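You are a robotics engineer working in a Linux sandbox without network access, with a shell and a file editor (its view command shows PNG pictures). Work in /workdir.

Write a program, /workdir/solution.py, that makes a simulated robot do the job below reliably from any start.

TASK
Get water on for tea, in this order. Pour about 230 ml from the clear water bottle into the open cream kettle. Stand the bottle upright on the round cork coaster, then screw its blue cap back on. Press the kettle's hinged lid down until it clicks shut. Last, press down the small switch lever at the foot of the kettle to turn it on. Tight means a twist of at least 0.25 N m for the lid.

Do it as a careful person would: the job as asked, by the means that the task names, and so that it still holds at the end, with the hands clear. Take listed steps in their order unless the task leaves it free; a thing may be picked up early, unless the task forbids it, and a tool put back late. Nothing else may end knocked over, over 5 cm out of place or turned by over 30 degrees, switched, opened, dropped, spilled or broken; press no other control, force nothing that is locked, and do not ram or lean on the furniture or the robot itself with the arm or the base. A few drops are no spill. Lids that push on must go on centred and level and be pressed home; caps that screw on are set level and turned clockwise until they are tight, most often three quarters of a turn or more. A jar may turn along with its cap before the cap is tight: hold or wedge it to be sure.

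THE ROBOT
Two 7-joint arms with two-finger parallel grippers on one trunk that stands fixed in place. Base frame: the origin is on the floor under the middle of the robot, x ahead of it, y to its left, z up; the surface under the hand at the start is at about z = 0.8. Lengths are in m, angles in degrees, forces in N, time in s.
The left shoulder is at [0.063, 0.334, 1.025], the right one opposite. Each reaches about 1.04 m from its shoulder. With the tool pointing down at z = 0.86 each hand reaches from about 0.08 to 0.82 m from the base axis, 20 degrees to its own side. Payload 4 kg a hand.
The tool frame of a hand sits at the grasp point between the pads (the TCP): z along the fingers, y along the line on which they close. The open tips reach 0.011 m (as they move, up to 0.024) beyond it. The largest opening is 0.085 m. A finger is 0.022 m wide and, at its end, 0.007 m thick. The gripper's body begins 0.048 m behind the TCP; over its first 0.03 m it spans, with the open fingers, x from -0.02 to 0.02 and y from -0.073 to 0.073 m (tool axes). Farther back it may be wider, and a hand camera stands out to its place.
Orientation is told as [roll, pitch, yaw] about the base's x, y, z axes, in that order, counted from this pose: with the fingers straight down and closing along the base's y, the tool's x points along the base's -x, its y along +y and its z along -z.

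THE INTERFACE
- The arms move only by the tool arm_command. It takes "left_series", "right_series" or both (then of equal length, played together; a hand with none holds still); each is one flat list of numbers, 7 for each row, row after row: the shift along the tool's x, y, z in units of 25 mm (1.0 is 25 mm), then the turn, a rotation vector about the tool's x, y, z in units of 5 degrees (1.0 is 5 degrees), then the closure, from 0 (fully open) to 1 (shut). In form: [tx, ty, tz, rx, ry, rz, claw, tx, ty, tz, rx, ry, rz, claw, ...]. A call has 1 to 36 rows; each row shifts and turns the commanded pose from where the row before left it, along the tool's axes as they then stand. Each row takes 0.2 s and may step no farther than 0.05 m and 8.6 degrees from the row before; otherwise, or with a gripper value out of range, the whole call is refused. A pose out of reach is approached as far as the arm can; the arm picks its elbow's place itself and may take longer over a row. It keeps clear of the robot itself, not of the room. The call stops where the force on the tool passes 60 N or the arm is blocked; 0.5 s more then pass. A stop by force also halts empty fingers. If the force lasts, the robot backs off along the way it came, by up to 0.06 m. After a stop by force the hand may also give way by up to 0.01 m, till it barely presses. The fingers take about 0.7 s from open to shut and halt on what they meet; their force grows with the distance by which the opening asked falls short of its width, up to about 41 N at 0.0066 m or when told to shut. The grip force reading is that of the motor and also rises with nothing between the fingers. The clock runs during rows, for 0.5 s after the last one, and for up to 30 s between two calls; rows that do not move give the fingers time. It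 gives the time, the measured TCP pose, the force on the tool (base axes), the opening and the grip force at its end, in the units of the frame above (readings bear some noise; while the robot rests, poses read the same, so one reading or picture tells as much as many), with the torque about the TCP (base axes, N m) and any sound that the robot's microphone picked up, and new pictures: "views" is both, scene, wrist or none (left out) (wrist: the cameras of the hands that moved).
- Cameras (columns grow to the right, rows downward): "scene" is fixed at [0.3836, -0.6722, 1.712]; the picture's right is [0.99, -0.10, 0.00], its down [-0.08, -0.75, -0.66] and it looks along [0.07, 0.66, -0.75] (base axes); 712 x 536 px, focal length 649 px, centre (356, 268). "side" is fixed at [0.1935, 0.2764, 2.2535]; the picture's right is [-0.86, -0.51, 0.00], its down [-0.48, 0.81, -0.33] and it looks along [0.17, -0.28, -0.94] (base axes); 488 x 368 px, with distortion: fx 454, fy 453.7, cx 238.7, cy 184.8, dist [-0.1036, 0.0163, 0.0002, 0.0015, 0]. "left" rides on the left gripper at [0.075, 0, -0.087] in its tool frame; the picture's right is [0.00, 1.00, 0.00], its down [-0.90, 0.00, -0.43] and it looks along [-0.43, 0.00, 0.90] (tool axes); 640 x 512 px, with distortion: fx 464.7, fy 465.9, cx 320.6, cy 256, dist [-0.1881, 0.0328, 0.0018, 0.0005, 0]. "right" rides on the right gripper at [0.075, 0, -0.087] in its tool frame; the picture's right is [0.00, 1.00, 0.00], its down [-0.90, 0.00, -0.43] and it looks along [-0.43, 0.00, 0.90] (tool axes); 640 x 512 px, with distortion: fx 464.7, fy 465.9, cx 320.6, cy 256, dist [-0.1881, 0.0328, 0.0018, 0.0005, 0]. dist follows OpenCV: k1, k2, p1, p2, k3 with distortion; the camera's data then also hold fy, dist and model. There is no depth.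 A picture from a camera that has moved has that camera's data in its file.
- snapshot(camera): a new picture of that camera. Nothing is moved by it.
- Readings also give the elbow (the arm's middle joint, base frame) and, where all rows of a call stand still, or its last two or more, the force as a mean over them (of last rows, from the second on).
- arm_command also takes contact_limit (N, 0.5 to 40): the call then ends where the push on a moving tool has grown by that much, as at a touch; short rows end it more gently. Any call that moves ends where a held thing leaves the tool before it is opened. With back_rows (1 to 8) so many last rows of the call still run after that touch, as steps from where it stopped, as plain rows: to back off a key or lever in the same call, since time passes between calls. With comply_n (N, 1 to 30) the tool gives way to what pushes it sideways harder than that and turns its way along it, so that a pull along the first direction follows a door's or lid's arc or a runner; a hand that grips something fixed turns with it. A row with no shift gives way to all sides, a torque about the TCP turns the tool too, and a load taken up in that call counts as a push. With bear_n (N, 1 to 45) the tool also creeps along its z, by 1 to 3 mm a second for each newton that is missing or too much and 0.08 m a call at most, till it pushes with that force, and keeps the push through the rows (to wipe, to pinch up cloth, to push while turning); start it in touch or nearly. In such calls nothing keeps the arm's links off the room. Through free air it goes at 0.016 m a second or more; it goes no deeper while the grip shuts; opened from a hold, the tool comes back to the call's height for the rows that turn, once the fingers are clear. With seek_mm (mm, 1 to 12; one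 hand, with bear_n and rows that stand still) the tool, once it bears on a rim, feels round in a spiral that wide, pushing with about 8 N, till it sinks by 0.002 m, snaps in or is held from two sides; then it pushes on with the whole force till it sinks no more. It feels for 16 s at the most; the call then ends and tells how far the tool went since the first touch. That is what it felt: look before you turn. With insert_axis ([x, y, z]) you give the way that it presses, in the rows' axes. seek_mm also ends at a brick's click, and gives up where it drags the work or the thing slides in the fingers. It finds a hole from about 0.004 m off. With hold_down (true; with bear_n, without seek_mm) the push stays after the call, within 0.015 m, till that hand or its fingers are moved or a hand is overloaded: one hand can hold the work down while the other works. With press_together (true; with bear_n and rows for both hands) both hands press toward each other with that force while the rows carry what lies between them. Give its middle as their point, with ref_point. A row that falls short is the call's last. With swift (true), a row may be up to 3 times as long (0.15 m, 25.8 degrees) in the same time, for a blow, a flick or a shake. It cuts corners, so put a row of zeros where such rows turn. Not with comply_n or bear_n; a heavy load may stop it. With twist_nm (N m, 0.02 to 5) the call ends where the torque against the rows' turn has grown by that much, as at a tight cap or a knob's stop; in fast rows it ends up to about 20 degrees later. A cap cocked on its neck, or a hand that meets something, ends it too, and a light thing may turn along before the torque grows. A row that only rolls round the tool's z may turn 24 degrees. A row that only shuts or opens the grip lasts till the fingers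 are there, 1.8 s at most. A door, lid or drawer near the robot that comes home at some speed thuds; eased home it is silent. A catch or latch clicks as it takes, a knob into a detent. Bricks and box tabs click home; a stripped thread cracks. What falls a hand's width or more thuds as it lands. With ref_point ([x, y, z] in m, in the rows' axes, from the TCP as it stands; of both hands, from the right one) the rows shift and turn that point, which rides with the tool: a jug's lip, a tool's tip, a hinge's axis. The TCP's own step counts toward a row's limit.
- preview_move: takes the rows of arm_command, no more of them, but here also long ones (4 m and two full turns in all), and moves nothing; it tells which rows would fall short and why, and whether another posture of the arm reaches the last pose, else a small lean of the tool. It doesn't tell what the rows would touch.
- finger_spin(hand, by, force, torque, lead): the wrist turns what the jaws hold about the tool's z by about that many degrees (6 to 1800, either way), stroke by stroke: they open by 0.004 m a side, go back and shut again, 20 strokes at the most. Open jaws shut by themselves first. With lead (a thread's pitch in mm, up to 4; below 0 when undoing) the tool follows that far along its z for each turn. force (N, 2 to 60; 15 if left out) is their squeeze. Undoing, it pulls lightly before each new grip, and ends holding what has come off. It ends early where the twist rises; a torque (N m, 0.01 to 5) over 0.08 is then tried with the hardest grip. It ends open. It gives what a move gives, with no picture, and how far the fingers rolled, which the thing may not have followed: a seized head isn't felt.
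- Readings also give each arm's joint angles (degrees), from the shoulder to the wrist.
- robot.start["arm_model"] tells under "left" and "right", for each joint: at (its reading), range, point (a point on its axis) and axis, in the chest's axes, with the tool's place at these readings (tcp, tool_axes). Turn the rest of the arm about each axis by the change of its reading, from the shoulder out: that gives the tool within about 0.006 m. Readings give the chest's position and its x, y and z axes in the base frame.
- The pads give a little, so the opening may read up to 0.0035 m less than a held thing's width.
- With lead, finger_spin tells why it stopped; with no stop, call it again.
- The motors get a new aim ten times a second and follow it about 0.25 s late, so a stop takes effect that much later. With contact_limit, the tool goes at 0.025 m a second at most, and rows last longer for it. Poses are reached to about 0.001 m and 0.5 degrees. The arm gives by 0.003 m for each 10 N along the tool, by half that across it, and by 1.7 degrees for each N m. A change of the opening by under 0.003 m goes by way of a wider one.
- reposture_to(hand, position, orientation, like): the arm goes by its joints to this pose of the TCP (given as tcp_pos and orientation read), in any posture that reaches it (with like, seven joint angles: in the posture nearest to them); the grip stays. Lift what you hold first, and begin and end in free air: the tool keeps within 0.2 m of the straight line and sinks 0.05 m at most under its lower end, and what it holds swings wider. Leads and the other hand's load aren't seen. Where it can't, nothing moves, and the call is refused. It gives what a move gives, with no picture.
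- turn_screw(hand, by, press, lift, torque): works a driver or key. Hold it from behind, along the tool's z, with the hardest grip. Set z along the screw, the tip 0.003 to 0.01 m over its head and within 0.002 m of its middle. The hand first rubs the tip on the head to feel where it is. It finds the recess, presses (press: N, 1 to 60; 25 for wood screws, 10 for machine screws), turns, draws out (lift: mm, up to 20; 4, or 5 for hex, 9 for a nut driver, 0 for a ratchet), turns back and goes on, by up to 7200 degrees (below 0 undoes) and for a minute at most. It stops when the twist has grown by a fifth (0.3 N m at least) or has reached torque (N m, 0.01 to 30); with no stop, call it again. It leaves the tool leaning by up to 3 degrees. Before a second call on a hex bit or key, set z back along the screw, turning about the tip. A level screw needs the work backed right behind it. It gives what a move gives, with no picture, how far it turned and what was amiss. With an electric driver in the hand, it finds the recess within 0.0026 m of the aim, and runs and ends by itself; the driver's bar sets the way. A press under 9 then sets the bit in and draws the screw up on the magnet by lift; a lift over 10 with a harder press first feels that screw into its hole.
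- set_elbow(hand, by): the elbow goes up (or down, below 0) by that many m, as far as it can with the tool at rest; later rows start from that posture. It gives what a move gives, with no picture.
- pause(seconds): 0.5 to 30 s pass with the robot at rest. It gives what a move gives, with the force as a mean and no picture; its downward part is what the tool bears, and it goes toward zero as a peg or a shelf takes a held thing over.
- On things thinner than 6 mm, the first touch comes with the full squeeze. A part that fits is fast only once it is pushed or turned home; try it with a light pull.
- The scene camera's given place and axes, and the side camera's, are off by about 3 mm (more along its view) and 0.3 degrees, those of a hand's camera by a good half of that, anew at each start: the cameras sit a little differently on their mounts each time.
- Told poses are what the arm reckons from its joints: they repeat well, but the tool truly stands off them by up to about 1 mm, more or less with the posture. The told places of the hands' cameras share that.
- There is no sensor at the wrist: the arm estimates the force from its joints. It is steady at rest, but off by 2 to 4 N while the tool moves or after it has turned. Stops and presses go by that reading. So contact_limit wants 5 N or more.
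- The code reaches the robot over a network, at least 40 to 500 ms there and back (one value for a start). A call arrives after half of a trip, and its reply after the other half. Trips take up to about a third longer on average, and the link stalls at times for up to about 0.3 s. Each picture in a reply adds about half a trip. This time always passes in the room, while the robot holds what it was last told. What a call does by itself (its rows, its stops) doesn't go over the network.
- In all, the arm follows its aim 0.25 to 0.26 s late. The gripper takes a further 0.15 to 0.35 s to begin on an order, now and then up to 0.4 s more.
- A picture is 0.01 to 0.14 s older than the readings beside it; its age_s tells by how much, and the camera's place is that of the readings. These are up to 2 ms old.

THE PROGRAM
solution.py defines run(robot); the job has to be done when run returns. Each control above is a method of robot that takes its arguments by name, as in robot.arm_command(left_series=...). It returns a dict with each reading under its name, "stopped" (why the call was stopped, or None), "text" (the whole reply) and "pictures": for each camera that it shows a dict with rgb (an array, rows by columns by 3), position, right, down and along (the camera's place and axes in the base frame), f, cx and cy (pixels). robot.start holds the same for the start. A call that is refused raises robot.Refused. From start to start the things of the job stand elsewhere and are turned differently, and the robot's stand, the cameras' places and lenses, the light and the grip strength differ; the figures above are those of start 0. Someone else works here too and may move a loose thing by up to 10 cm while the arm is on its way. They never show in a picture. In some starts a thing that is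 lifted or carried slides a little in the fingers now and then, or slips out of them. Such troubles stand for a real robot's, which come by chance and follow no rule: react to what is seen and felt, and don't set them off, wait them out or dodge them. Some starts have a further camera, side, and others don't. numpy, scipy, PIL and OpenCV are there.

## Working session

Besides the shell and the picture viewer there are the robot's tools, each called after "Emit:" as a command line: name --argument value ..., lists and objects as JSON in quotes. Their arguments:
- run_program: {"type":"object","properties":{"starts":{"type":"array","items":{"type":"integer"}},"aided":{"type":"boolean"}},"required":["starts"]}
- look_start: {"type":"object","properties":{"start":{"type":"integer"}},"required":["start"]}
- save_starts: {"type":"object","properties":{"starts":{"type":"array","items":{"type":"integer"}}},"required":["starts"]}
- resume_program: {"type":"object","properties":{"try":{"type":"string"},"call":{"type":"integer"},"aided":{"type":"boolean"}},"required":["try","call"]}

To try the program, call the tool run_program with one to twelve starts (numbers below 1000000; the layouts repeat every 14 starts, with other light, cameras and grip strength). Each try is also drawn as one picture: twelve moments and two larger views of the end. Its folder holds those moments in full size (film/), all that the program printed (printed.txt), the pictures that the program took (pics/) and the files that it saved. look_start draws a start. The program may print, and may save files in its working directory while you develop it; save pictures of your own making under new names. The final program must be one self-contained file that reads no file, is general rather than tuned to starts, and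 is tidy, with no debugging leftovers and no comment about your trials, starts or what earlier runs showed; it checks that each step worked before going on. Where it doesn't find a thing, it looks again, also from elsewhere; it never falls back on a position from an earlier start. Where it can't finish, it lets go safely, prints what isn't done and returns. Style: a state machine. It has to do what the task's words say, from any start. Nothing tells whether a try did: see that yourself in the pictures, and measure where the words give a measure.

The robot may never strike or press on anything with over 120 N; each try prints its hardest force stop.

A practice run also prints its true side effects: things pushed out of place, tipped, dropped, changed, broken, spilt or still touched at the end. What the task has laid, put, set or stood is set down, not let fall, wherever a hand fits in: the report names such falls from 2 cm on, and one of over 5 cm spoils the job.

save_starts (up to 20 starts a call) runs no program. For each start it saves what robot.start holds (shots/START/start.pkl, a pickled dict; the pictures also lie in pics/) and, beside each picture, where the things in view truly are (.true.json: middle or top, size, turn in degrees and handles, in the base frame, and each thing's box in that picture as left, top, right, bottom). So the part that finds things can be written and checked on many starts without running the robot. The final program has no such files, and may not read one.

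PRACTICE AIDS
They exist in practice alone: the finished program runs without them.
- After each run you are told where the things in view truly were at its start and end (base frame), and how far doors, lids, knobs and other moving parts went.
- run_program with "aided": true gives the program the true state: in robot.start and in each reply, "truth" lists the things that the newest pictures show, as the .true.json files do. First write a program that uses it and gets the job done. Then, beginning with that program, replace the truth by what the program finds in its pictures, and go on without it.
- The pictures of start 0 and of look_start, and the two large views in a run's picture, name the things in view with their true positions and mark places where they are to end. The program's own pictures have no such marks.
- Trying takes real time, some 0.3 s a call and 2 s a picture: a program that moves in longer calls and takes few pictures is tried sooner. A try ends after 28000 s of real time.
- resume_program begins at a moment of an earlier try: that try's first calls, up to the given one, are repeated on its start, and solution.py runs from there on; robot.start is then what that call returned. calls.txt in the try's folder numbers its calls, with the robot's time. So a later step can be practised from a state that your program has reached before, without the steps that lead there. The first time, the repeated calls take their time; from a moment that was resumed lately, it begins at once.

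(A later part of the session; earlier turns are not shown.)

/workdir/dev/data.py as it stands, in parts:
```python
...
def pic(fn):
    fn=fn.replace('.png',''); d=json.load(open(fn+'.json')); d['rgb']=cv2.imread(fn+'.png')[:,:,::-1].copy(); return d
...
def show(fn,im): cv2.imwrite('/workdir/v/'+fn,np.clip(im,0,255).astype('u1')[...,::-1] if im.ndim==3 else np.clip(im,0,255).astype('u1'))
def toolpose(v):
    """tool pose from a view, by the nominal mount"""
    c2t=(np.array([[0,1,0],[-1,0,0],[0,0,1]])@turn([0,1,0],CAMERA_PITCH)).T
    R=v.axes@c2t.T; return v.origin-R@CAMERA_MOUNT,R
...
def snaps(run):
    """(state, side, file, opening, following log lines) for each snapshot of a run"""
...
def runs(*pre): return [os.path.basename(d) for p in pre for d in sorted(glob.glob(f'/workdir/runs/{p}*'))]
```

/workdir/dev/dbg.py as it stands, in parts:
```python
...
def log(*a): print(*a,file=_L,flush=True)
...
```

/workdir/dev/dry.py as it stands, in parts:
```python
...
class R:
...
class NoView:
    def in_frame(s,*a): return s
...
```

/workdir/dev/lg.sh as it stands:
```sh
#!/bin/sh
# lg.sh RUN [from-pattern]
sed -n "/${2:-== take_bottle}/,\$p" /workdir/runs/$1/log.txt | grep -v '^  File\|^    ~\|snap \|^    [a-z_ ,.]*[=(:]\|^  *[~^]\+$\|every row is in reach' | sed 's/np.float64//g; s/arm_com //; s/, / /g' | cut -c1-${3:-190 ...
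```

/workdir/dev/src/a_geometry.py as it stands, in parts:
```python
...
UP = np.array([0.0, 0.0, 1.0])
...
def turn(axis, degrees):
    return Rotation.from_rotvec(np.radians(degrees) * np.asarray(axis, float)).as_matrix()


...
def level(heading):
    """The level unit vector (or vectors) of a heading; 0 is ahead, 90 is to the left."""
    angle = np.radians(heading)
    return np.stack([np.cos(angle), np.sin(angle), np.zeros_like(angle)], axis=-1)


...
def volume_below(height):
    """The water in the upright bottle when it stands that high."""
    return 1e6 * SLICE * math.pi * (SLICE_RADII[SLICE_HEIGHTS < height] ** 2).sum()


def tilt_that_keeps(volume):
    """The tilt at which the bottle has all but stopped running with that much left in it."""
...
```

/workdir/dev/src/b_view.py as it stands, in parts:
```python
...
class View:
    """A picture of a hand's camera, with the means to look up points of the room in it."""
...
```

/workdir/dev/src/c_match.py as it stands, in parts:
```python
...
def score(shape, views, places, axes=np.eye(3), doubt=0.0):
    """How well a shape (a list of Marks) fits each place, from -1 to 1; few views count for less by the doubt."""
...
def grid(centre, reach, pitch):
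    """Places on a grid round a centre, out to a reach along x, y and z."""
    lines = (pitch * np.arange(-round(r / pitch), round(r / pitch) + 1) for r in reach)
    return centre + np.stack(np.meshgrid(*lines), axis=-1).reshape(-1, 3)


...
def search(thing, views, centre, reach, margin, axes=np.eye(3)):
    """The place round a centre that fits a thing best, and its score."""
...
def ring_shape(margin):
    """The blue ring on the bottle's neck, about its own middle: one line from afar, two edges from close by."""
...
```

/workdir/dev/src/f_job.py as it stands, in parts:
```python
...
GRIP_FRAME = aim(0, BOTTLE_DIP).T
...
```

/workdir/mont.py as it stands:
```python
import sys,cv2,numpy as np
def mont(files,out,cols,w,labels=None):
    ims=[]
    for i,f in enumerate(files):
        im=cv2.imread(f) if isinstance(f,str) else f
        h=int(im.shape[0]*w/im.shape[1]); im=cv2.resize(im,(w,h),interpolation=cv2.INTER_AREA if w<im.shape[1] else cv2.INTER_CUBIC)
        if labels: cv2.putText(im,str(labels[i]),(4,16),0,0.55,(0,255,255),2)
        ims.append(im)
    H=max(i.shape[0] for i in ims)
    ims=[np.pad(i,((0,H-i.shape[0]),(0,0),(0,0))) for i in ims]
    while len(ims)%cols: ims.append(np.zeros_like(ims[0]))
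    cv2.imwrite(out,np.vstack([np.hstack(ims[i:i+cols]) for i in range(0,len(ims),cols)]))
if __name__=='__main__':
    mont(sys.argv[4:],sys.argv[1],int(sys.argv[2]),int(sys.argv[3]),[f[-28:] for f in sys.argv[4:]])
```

View /workdir/v/a.png

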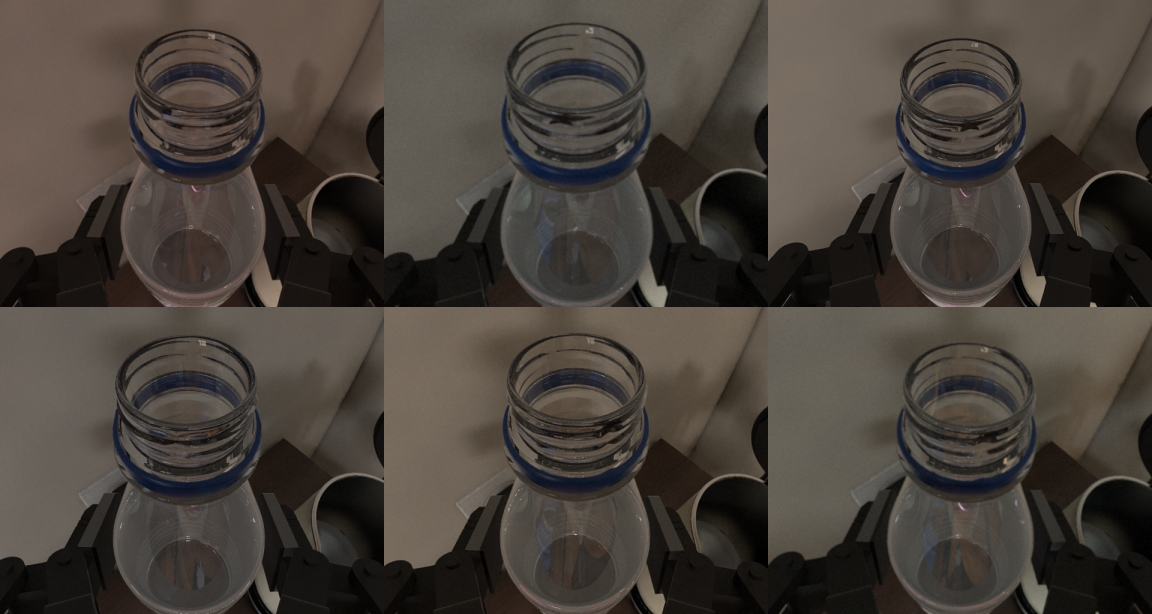

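```bash
cd /workdir; cat > dev/t29.py <<'E'
exec(open('/workdir/dev/data.py').read())
def kettle_of(r):
    m=re.search(r'find_kettle \(array\((\[.*?\])\), np.float64\((.*?)\)',open(f'/workdir/runs/{r}/log.txt').read()); return np.array(eval(m[1])),float(m[2])
for r in runs('014','015','016','017'):
    S=[s for s in snaps(r) if s['state']=='pour']
    if not S: continue
    k,h=kettle_of(r); A=turn(UP,h); v=View(pic(S[0]['file']),S[0]['w'])
    p,f=search(kettle_rim,[v],k,(.012,.012,0),.003,A)
    o=[search(kettle_rim,[v],k+d*level(a),(.012,.012,0),.003,A)[1] for d in(.035,.06,.1) for a in range(0,360,45)]
    print(r[4:],((p-k)*1000).round(1),round(f,2),'false',np.sort(o)[-3:].round(2))
print()
for r in runs('014','015','016','017'):
    S=snaps(r); V=[View(pic(s['file']),s['w']) for s in S if s['state']=='survey'][:10]
    m=re.search(r'search ring_shape \[(.*?)\]',open(f'/workdir/runs/{r}/log.txt').read()); c=np.array(m[1].split(),float)
    o=[]
    for z in(1.001,1.004):
        P=grid(np.array([*c[:2],z]),(.009,.009,0),.003); P2=grid(np.array([*c[:2],z]),(.009,.009,0),.001)
        o+=[score(ring_shape(.003),V,P,doubt=1.35).max(),score(ring_shape(.003),V,P2,doubt=1.35).max(),search(ring_shape,V,np.array([*c[:2],z]),(.009,.009,0),.003)[1]]
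    print(r[4:],np.round(o,2))
E
python3 dev/t29.py
```

```text
start0 [ 0.  -4.8  0. ] 0.61 false [0.24 0.28 0.5 ]
start5 [-1.5 -7.4  0. ] 0.61 false [0.2  0.25 0.51]
start5 [-1.1 -7.1  0. ] 0.61 false [0.27 0.45 0.46]
start14 [ 0.  -6.3  0. ] 0.61 false [0.18 0.28 0.5 ]
start15 [-1.1 -4.5  0. ] 0.61 false [0.26 0.36 0.37]
start16 [ 0.  -4.5  0. ] 0.61 false [0.2  0.25 0.47]
start17 [-3.  -4.1  0. ] 0.61 false [0.28 0.4  0.41]
start18 [ 1.2 -1.8  0. ] 0.61 false [0.27 0.39 0.45]
start19 [ 0. -6.  0.] 0.61 false [0.29 0.31 0.58]
start20 [ 1.1 -2.3  0. ] 0.51 false [0.19 0.33 0.49]
start21 [-2.6 -4.1  0. ] 0.61 false [0.22 0.42 0.53]
start22 [-0.3 -2.2  0. ] 0.61 false [0.2  0.28 0.56]
start23 [-0.7 -5.2  0. ] 0.61 false [0.28 0.31 0.58]
start24 [ 1.5 -1.8  0. ] 0.61 false [0.2  0.27 0.44]
start25 [-0.4 -4.8  0. ] 0.61 false [0.23 0.23 0.44]

start0 [0.44 0.44 0.44 0.48 0.48 0.48]
start5 [0.42 0.42 0.41 0.39 0.39 0.38]
start0 [0.46 0.46 0.47 0.48 0.49 0.49]
start5 [0.39 0.44 0.44 0.39 0.4  0.4 ]
start14 [0.54 0.54 0.54 0.49 0.49 0.49]
start15 [0.51 0.55 0.54 0.41 0.44 0.41]
start16 [0.46 0.49 0.5  0.37 0.41 0.37]
start17 [0.51 0.54 0.54 0.34 0.36 0.34]
start18 [0.45 0.47 0.46 0.36 0.37 0.36]
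start19 [0.51 0.53 0.52 0.45 0.47 0.45]
start20 [0.31 0.32 0.3  0.26 0.29 0.25]
start21 [0.34 0.37 0.31 0.32 0.34 0.32]
start22 [0.54 0.55 0.55 0.45 0.46 0.45]
start23 [0.2  0.21 0.15 0.33 0.35 0.35]
start24 [0.37 0.4  0.4  0.41 0.42 0.41]
start25 [0.41 0.41 0.42 0.31 0.31 0.31]
```

```bash
cd /workdir; dev/lg.sh 016_start16 "== pour" 150 | head -14 | sed 's/ F \[.*//'; sed -n 40,47p runs/017_start20/calls.txt; cat > dev/t30.py <<'E'
exec(open('/workdir/dev/data.py').read())
ims=[]
for r in runs('014','015','016','017'):
    o=[]
    for s in [s for s in snaps(r) if s['state']=='pour'][:4]:
        m=re.search(r'ring_shape \[(.*?)\]',s['after'])
        if not m: continue
        ring=np.array(m[1].split(),float); v0=View(pic(s['file']),s['w']); p,R=toolpose(v0); v=v0.in_frame(p,R@GRIP_FRAME); foot=ring-[0,0,.201]
        a,f=search(water_shape,[v],foot+[0,0,.062],(.004,.004,.012),.001); b,g=search(water_shape,[v],foot+[0,0,.125],(.004,.004,.03),.001)
        o.append('low %.0f %.2f high %.0f %.2f'%((a-foot)[2]*1000,f,(b-foot)[2]*1000,g))
        if r in('016_start16','017_start21'): ims.append(cv2.resize(np.clip(v0.rgb[200:512,180:460]*2,0,255),None,fx=1.25,fy=1.25))
    print(r[4:],' | '.join(o))
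show('a.png',np.hstack(ims[:4]))
E
python3 dev/t30.py
```

```text
== pour after call 38 cpu 16
    ranked [(-25 32) (-35 27) (-15 33) (-5 34)]
39 r t 81.3 [0.6218 -0.0456 1.1353] w 0.0592 q [-115 -43 -146 60 38 74 -89]
      TRUTH water bottle [0.544 0.098 1.101] -> [0.625 -0.049 1.106] 1
    search ring_shape [ 0.005  -0.0003  0.063 ] fit 0.81 d [ 5.  -0.3 -3. ]
    look_at_held_bottle [ 5.0375 -0.2875 62.9875]
41 r t 86.1 [0.5855 -0.1238 1.1025] w 0.0589 q [-84 -36 -94 117 58 -5 -169]
42 r t 93.9 [0.5892 -0.1161 1.102] w 0.0592 q [-87 -41 -94 126 18 -27 -150]
43 r t 95.7 [0.5892 -0.1153 1.1035] w 0.0592 q [-88 -42 -94 128 15 -31 -151]
44 pause r t 112.3 [0.5892 -0.1152 1.1035] w 0.0592 q [-88 -42 -94 128 15 -31 -151]
45 r t 117.9 [0.6214 -0.0472 1.1351] w 0.0589 q [-111 -45 -135 60 29 71 -85]
46 pause r t 119.5 [0.6213 -0.0471 1.1356] w 0.0589 q [-111 -45 -135 60 29 72 -84]
      TRUTH water bottle [0.625 -0.049 1.106] -> [0.626 -0.052 1.106] 6
    search ring_shape [-0.0031  0.0031  0.0635] fit 0.66 d [-3.1  3.1 -2.5]
40 87.8 s snapshot
41 92.5 s arm_command
42 100.3 s arm_command
43 102.2 s arm_command
44 119.7 s reposture_to
45 126.1 s arm_command
46 133.1 s arm_command
47 136.7 s arm_command
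start0 low 77 0.22 high 142 0.55 | low 56 0.88 high 146 0.40
start5 low 75 0.25 high 128 0.52 | low 54 0.70 high 136 0.37
start0 
start5 low 56 0.23 high 143 0.62 | low 55 0.80 high 127 0.38
start14 low 78 0.27 high 138 0.53 | low 56 0.70 high 152 0.44
start15 low 67 0.26 high 139 0.58 | low 56 0.90 high 131 0.35
start16 low 71 0.28 high 138 0.60 | low 54 0.20 high 144 0.45
start17 low 72 0.27 high 138 0.57 | low 54 0.80 high 157 0.40
start18 low 76 0.36 high 135 0.63 | low 63 0.64 high 117 0.42
start19 low 65 0.27 high 129 0.58 | low 55 0.87 high 149 0.46
start20 low 67 0.26 high 134 0.57 | low 55 0.82 high 151 0.42 | low 47 0.78 high 148 0.44
start21 low 67 0.22 high 130 0.53 | low 64 0.85 high 148 0.39
start22 low 74 0.31 high 137 0.65 | low 67 0.67 high 135 0.44
start23 low 66 0.22 high 152 0.53 | low 61 0.95 high 149 0.46
start24 low 75 0.28 high 127 0.54 | low 57 0.80 high 148 0.37
start25 low 73 0.31 high 134 0.50 | low 50 0.74 high 151 0.47
```

View /workdir/v/a.png

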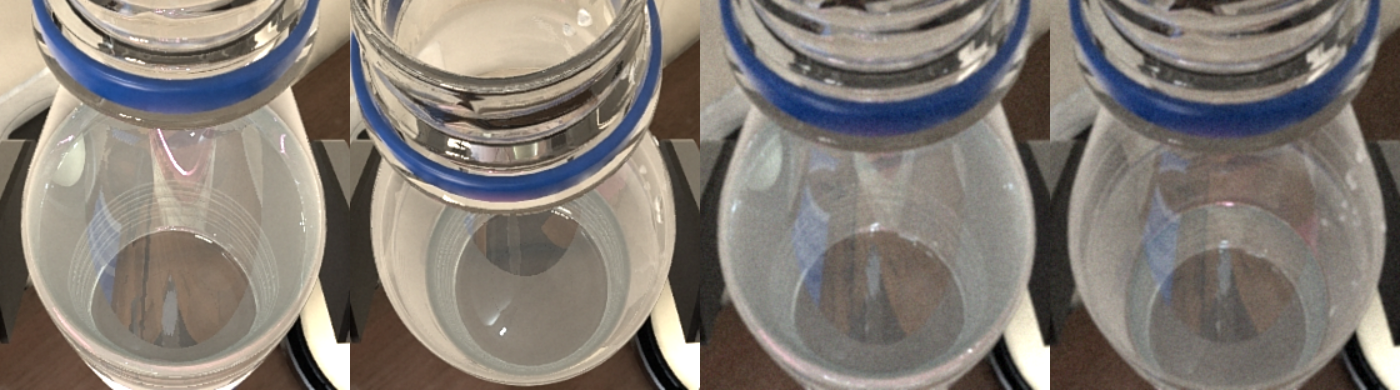

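```bash
cd /workdir; cp -r dev/src dev/src_v2; cat dev/dry.py; cat dev/dry.sh; cat > dev/t30.py <<'E'
exec(open('/workdir/dev/data.py').read())
for r in runs('014','015','016','017'):
    o=[]
    for s in [s for s in snaps(r) if s['state']=='pour'][:2]:
        m=re.search(r'ring_shape \[(.*?)\]',s['after'])
        if not m: continue
        ring=np.array(m[1].split(),float); v0=View(pic(s['file']),s['w']); p,R=toolpose(v0); v=v0.in_frame(p,R@GRIP_FRAME); foot=ring-[0,0,.201]
        a,f=search(water_shape,[v],foot+[0,0,.06],(.04,.004,0),.001); b,g=search(water_shape,[v],foot+[0,0,.06],(.04,.004,.015),.001)
        o.append('lean %.1f %.2f; free z %.0f lean %.1f %.2f'%(np.degrees(np.arctan2(*(ring-a)[[0,2]])),f,(b-foot)[2]*1000,np.degrees(np.arctan2(*(ring-b)[[0,2]])),g))
    print(r[4:],' | '.join(o))
print(volume_below(.1412),volume_below(.06),tilt_that_keeps(volume_below(.1412)-230))
E
python3 dev/t30.py
```

```text
"""kinematic dry run with faked perception"""
from data import *
import random
S0=pickle.load(open('/workdir/shots/0/start.pkl','rb'))
def links(a,j):
    axes, shift, P = np.eye(3), np.zeros(3), []
    for p,r in zip(a.points,Rotation.from_rotvec(a.directions*(j-a.at)[:,None],degrees=True).as_matrix()):
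        P.append(axes@p+shift); shift,axes=shift+axes@(p-r@p),axes@r
    return np.array(P),(axes@a.tcp+shift,axes@a.tool)
def balls(a,j):
    P,(p,R)=links(a,j); h=hand_spheres(.06)
    return np.vstack([np.c_[p+h[:,:3]@R.T,h[:,3]],np.c_[np.linspace(P[1],P[3],8),[.06]*8],np.c_[np.linspace(P[3],P[5],7),[.055]*7]])
class R:
    class Refused(Exception): pass
    def __init__(s,off):
        s.start=S0; s.off=off; s.arm={h:Arm(S0,h) for h in('left','right')}; s.q={h:np.array(S0[h+'_joint angles']) for h in s.arm}; s.w={h:.085 for h in s.arm}; s.job=None; s.stat={}; s.last=None
    def reply(s,stopped=None,text=''):
        r={'stopped':stopped,'text':text,'fingers rolled':270}
        for h in s.arm:
            p,A=links(s.arm[h],s.q[h])[1]; r[h+'_tcp_pos']=p; r[h+'_orientation']=Rotation.from_matrix(A@FINGERS_DOWN).as_euler('xyz',degrees=True); r[h+'_joint angles']=s.q[h]; r[h+'_gripper_width']=s.w[h]
        return r
    def watch(s,h):
        B={k:balls(s.arm[k],s.q[k]) for k in s.arm}; b=B[h]; j=s.q[h]; rg=s.arm[h].range
        shelf=np.hypot(np.maximum(.545+s.off[0]-b[:,0],0),np.maximum(1.465-b[:,2],0))-b[:,3]
        v=dict(arms=(np.linalg.norm(B['left'][:,None,:3]-B['right'][None,:,:3],axis=2)-B['left'][:,None,3]-B['right'][None,:,3]).min()*1000+5,shelf=shelf.min()*1000-5,wall=((b[:,1]-b[:,3]).min()+.78-s.off[1])*1000-50,
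               elbow=(links(s.arm[h],j)[0][3][2]-1.1)*1000,joint=min((j-rg[:,0]).min(),(rg[:,1]-j).min())-2)
        for k,x in v.items():
            if x<0: key=(s.state,h[0],k); s.stat[key]=min(s.stat.get(key,0),round(x))
    def arm_command(s,left_series=None,right_series=None,**kw):
        h='left' if left_series else 'right'; rows=np.reshape(left_series or right_series,(-1,7)); a=s.arm[h]; p,A=links(a,s.q[h])[1]
        stop=None
        if 'contact_limit' in kw: rows=rows[:0 if s.last=='touch' else max(len(rows)-(10 if s.w[h]>.05 else 4),0)]; stop='touch'
        s.last=stop
        for r in rows:
            assert np.linalg.norm(r[:3])<=2 and np.linalg.norm(r[3:6])<=1.72
            new=(p+A@r[:3]*.025,A@turn(r[3:6],5))
            for m in along([(p,A),new],.012,2.5)[1:]: s.q[h]=a.step(a.step(s.q[h],m)[0],m)[0]
            p,A=new; s.watch(h)
            w=.085*(1-r[6])
            if r[6]==1: w=.0315 if h=='left' else .06 if s.state in('take_bottle','pour','stand_bottle','screw_cap','recover') else 0
            s.w[h]=w
        return s.reply(stop,'heard: click')
    def reposture_to(s,hand,position,orientation,like):
        a=s.arm[hand]; pose=(np.array(position),Rotation.from_euler('xyz',orientation,degrees=True).as_matrix()@FINGERS_DOWN); j=np.array(like,float)
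        for i in range(30): j=a.step(j,pose)[0]
        s.q[hand]=j; s.watch(hand); s.notes.append(s.state[:6]+hand[0]) if like!=list(map(float,HOME_POSTURE)) else 0; return s.reply()
    def pause(s,seconds): return s.reply()
    def set_elbow(s,**k): return s.reply()
    def finger_spin(s,**k): return s.reply('torque')
class NoView:
    def in_frame(s,*a): return s
Hand.look=lambda s:NoView()
def dry(n,move=None,rng=None):
    T=truth(n); true={k:np.array([*T[k],.8]) for k in('bottle','coaster','kettle','cap')}; r=R(T['off']); r.notes=[]
    pts=np.load(f'/workdir/dev/cloud_{n}.npy'); cl=Clutter(pts); cl.remove(true['bottle'],.048,.24); cl.remove(true['cap'],.028,.05); pts=cl.points
    if move:
        while 1:
            c=true[move]+level(rng.uniform(0,360))*rng.uniform(.04,.1); rad={'bottle':.032,'coaster':.05,'cap':.016}[move]
            if .318+T['off'][0]+rad<c[0]<.746+T['off'][0]-rad and np.linalg.norm((pts-c)[:,:2],axis=1).min()>rad+.01 and all(apart(c,true[k])>rad+.05 for k in true if k!=move): true[move]=c; break
    import data; g=vars(data); g['map_clutter']=lambda sw:pts; g['find_kettle']=lambda *a:(true['kettle'],90,1)
    def fake(thing,views,centre,reach,margin,axes=None):
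        if reach==TABLE_REACH: return {'ring_shape':true['bottle']+RING_HEIGHT*UP,'cap_shape':true['cap'],'coaster_shape':true['coaster']}[thing.__name__].copy(),1
        if thing.__name__=='water_shape': return centre+(.038 if len(views)>1 else -.032)*UP,1
        return np.array(centre),1
    g['search']=fake
    job=Job(r); st=State.START; keys=[]
    so=job.set_out; job.set_out=lambda *a,**k:keys.append(so(*a,**k)) or keys[-1]
    t=time.time()
    try:
        while st: r.state=st.value; st=getattr(job,st.value)()
    except Setback as e: print('  SETBACK',st.value,e)
    print(n,move and (move,(true[move][:2]-T['off']).round(2).tolist()) or '',keys,r.notes,{'/'.join(k):v for k,v in r.stat.items()},round(time.time()-t))
if __name__=='__main__':
    for n in map(int,sys.argv[2:]): dry(n,None if sys.argv[1]=='-' else sys.argv[1],random.Random(n+int(os.environ.get('SEED',0))))
#!/bin/bash
cd /workdir/dev; export OMP_NUM_THREADS=1
python3 dry.py $1 0 1 2 3 4 5 6 > d1.txt 2>&1 & python3 dry.py $1 7 8 9 10 11 12 13 > d2.txt 2>&1; wait; (tail -14 d1.txt; tail -14 d2.txt) | tr -d "'," | cut -c1-260
start0 lean 1.4 0.19; free z 80 lean 1.0 0.25 | lean -0.6 0.74; free z 56 lean -1.1 0.88
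start5 lean -2.5 0.22; free z 72 lean -2.2 0.26 | lean -0.4 0.57; free z 54 lean -1.2 0.70
start0 
start5 lean -4.0 0.22; free z 56 lean -0.1 0.23 | lean -1.2 0.72; free z 54 lean -1.9 0.80
start14 lean -2.4 0.23; free z 78 lean -2.2 0.28 | lean -0.8 0.65; free z 56 lean -1.3 0.70
start15 lean -3.9 0.20; free z 67 lean 1.4 0.26 | lean -0.4 0.84; free z 56 lean -1.3 0.90
start16 lean -3.7 0.23; free z 72 lean 2.4 0.30 | lean -15.7 0.23; free z 78 lean -5.8 0.65
start17 lean 1.3 0.21; free z 73 lean 1.5 0.27 | lean -0.5 0.66; free z 54 lean -1.4 0.80
start18 lean 1.3 0.26; free z 76 lean 1.5 0.36 | lean 0.7 0.58; free z 63 lean 1.2 0.64
start19 lean -3.2 0.22; free z 78 lean -1.2 0.28 | lean 0.1 0.66; free z 55 lean -0.5 0.87
start20 lean 1.4 0.26; free z 67 lean 1.3 0.26 | lean 0.6 0.64; free z 55 lean -0.4 0.82
start21 lean 4.2 0.20; free z 53 lean 3.5 0.24 | lean -1.9 0.77; free z 64 lean -1.3 0.85
start22 lean 0.8 0.23; free z 74 lean 1.4 0.31 | lean -0.6 0.67; free z 67 lean 0.7 0.67
start23 lean -2.9 0.21; free z 73 lean 2.9 0.22 | lean -1.8 0.95; free z 61 lean -1.8 0.95
start24 lean -4.5 0.22; free z 79 lean -1.8 0.28 | lean -1.0 0.76; free z 57 lean -1.7 0.80
start25 lean -0.9 0.23; free z 73 lean 1.3 0.31 | lean 0.7 0.63; free z 50 lean -0.8 0.74
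404.3090302300449 167.94032147816714 89.11544731257536
```

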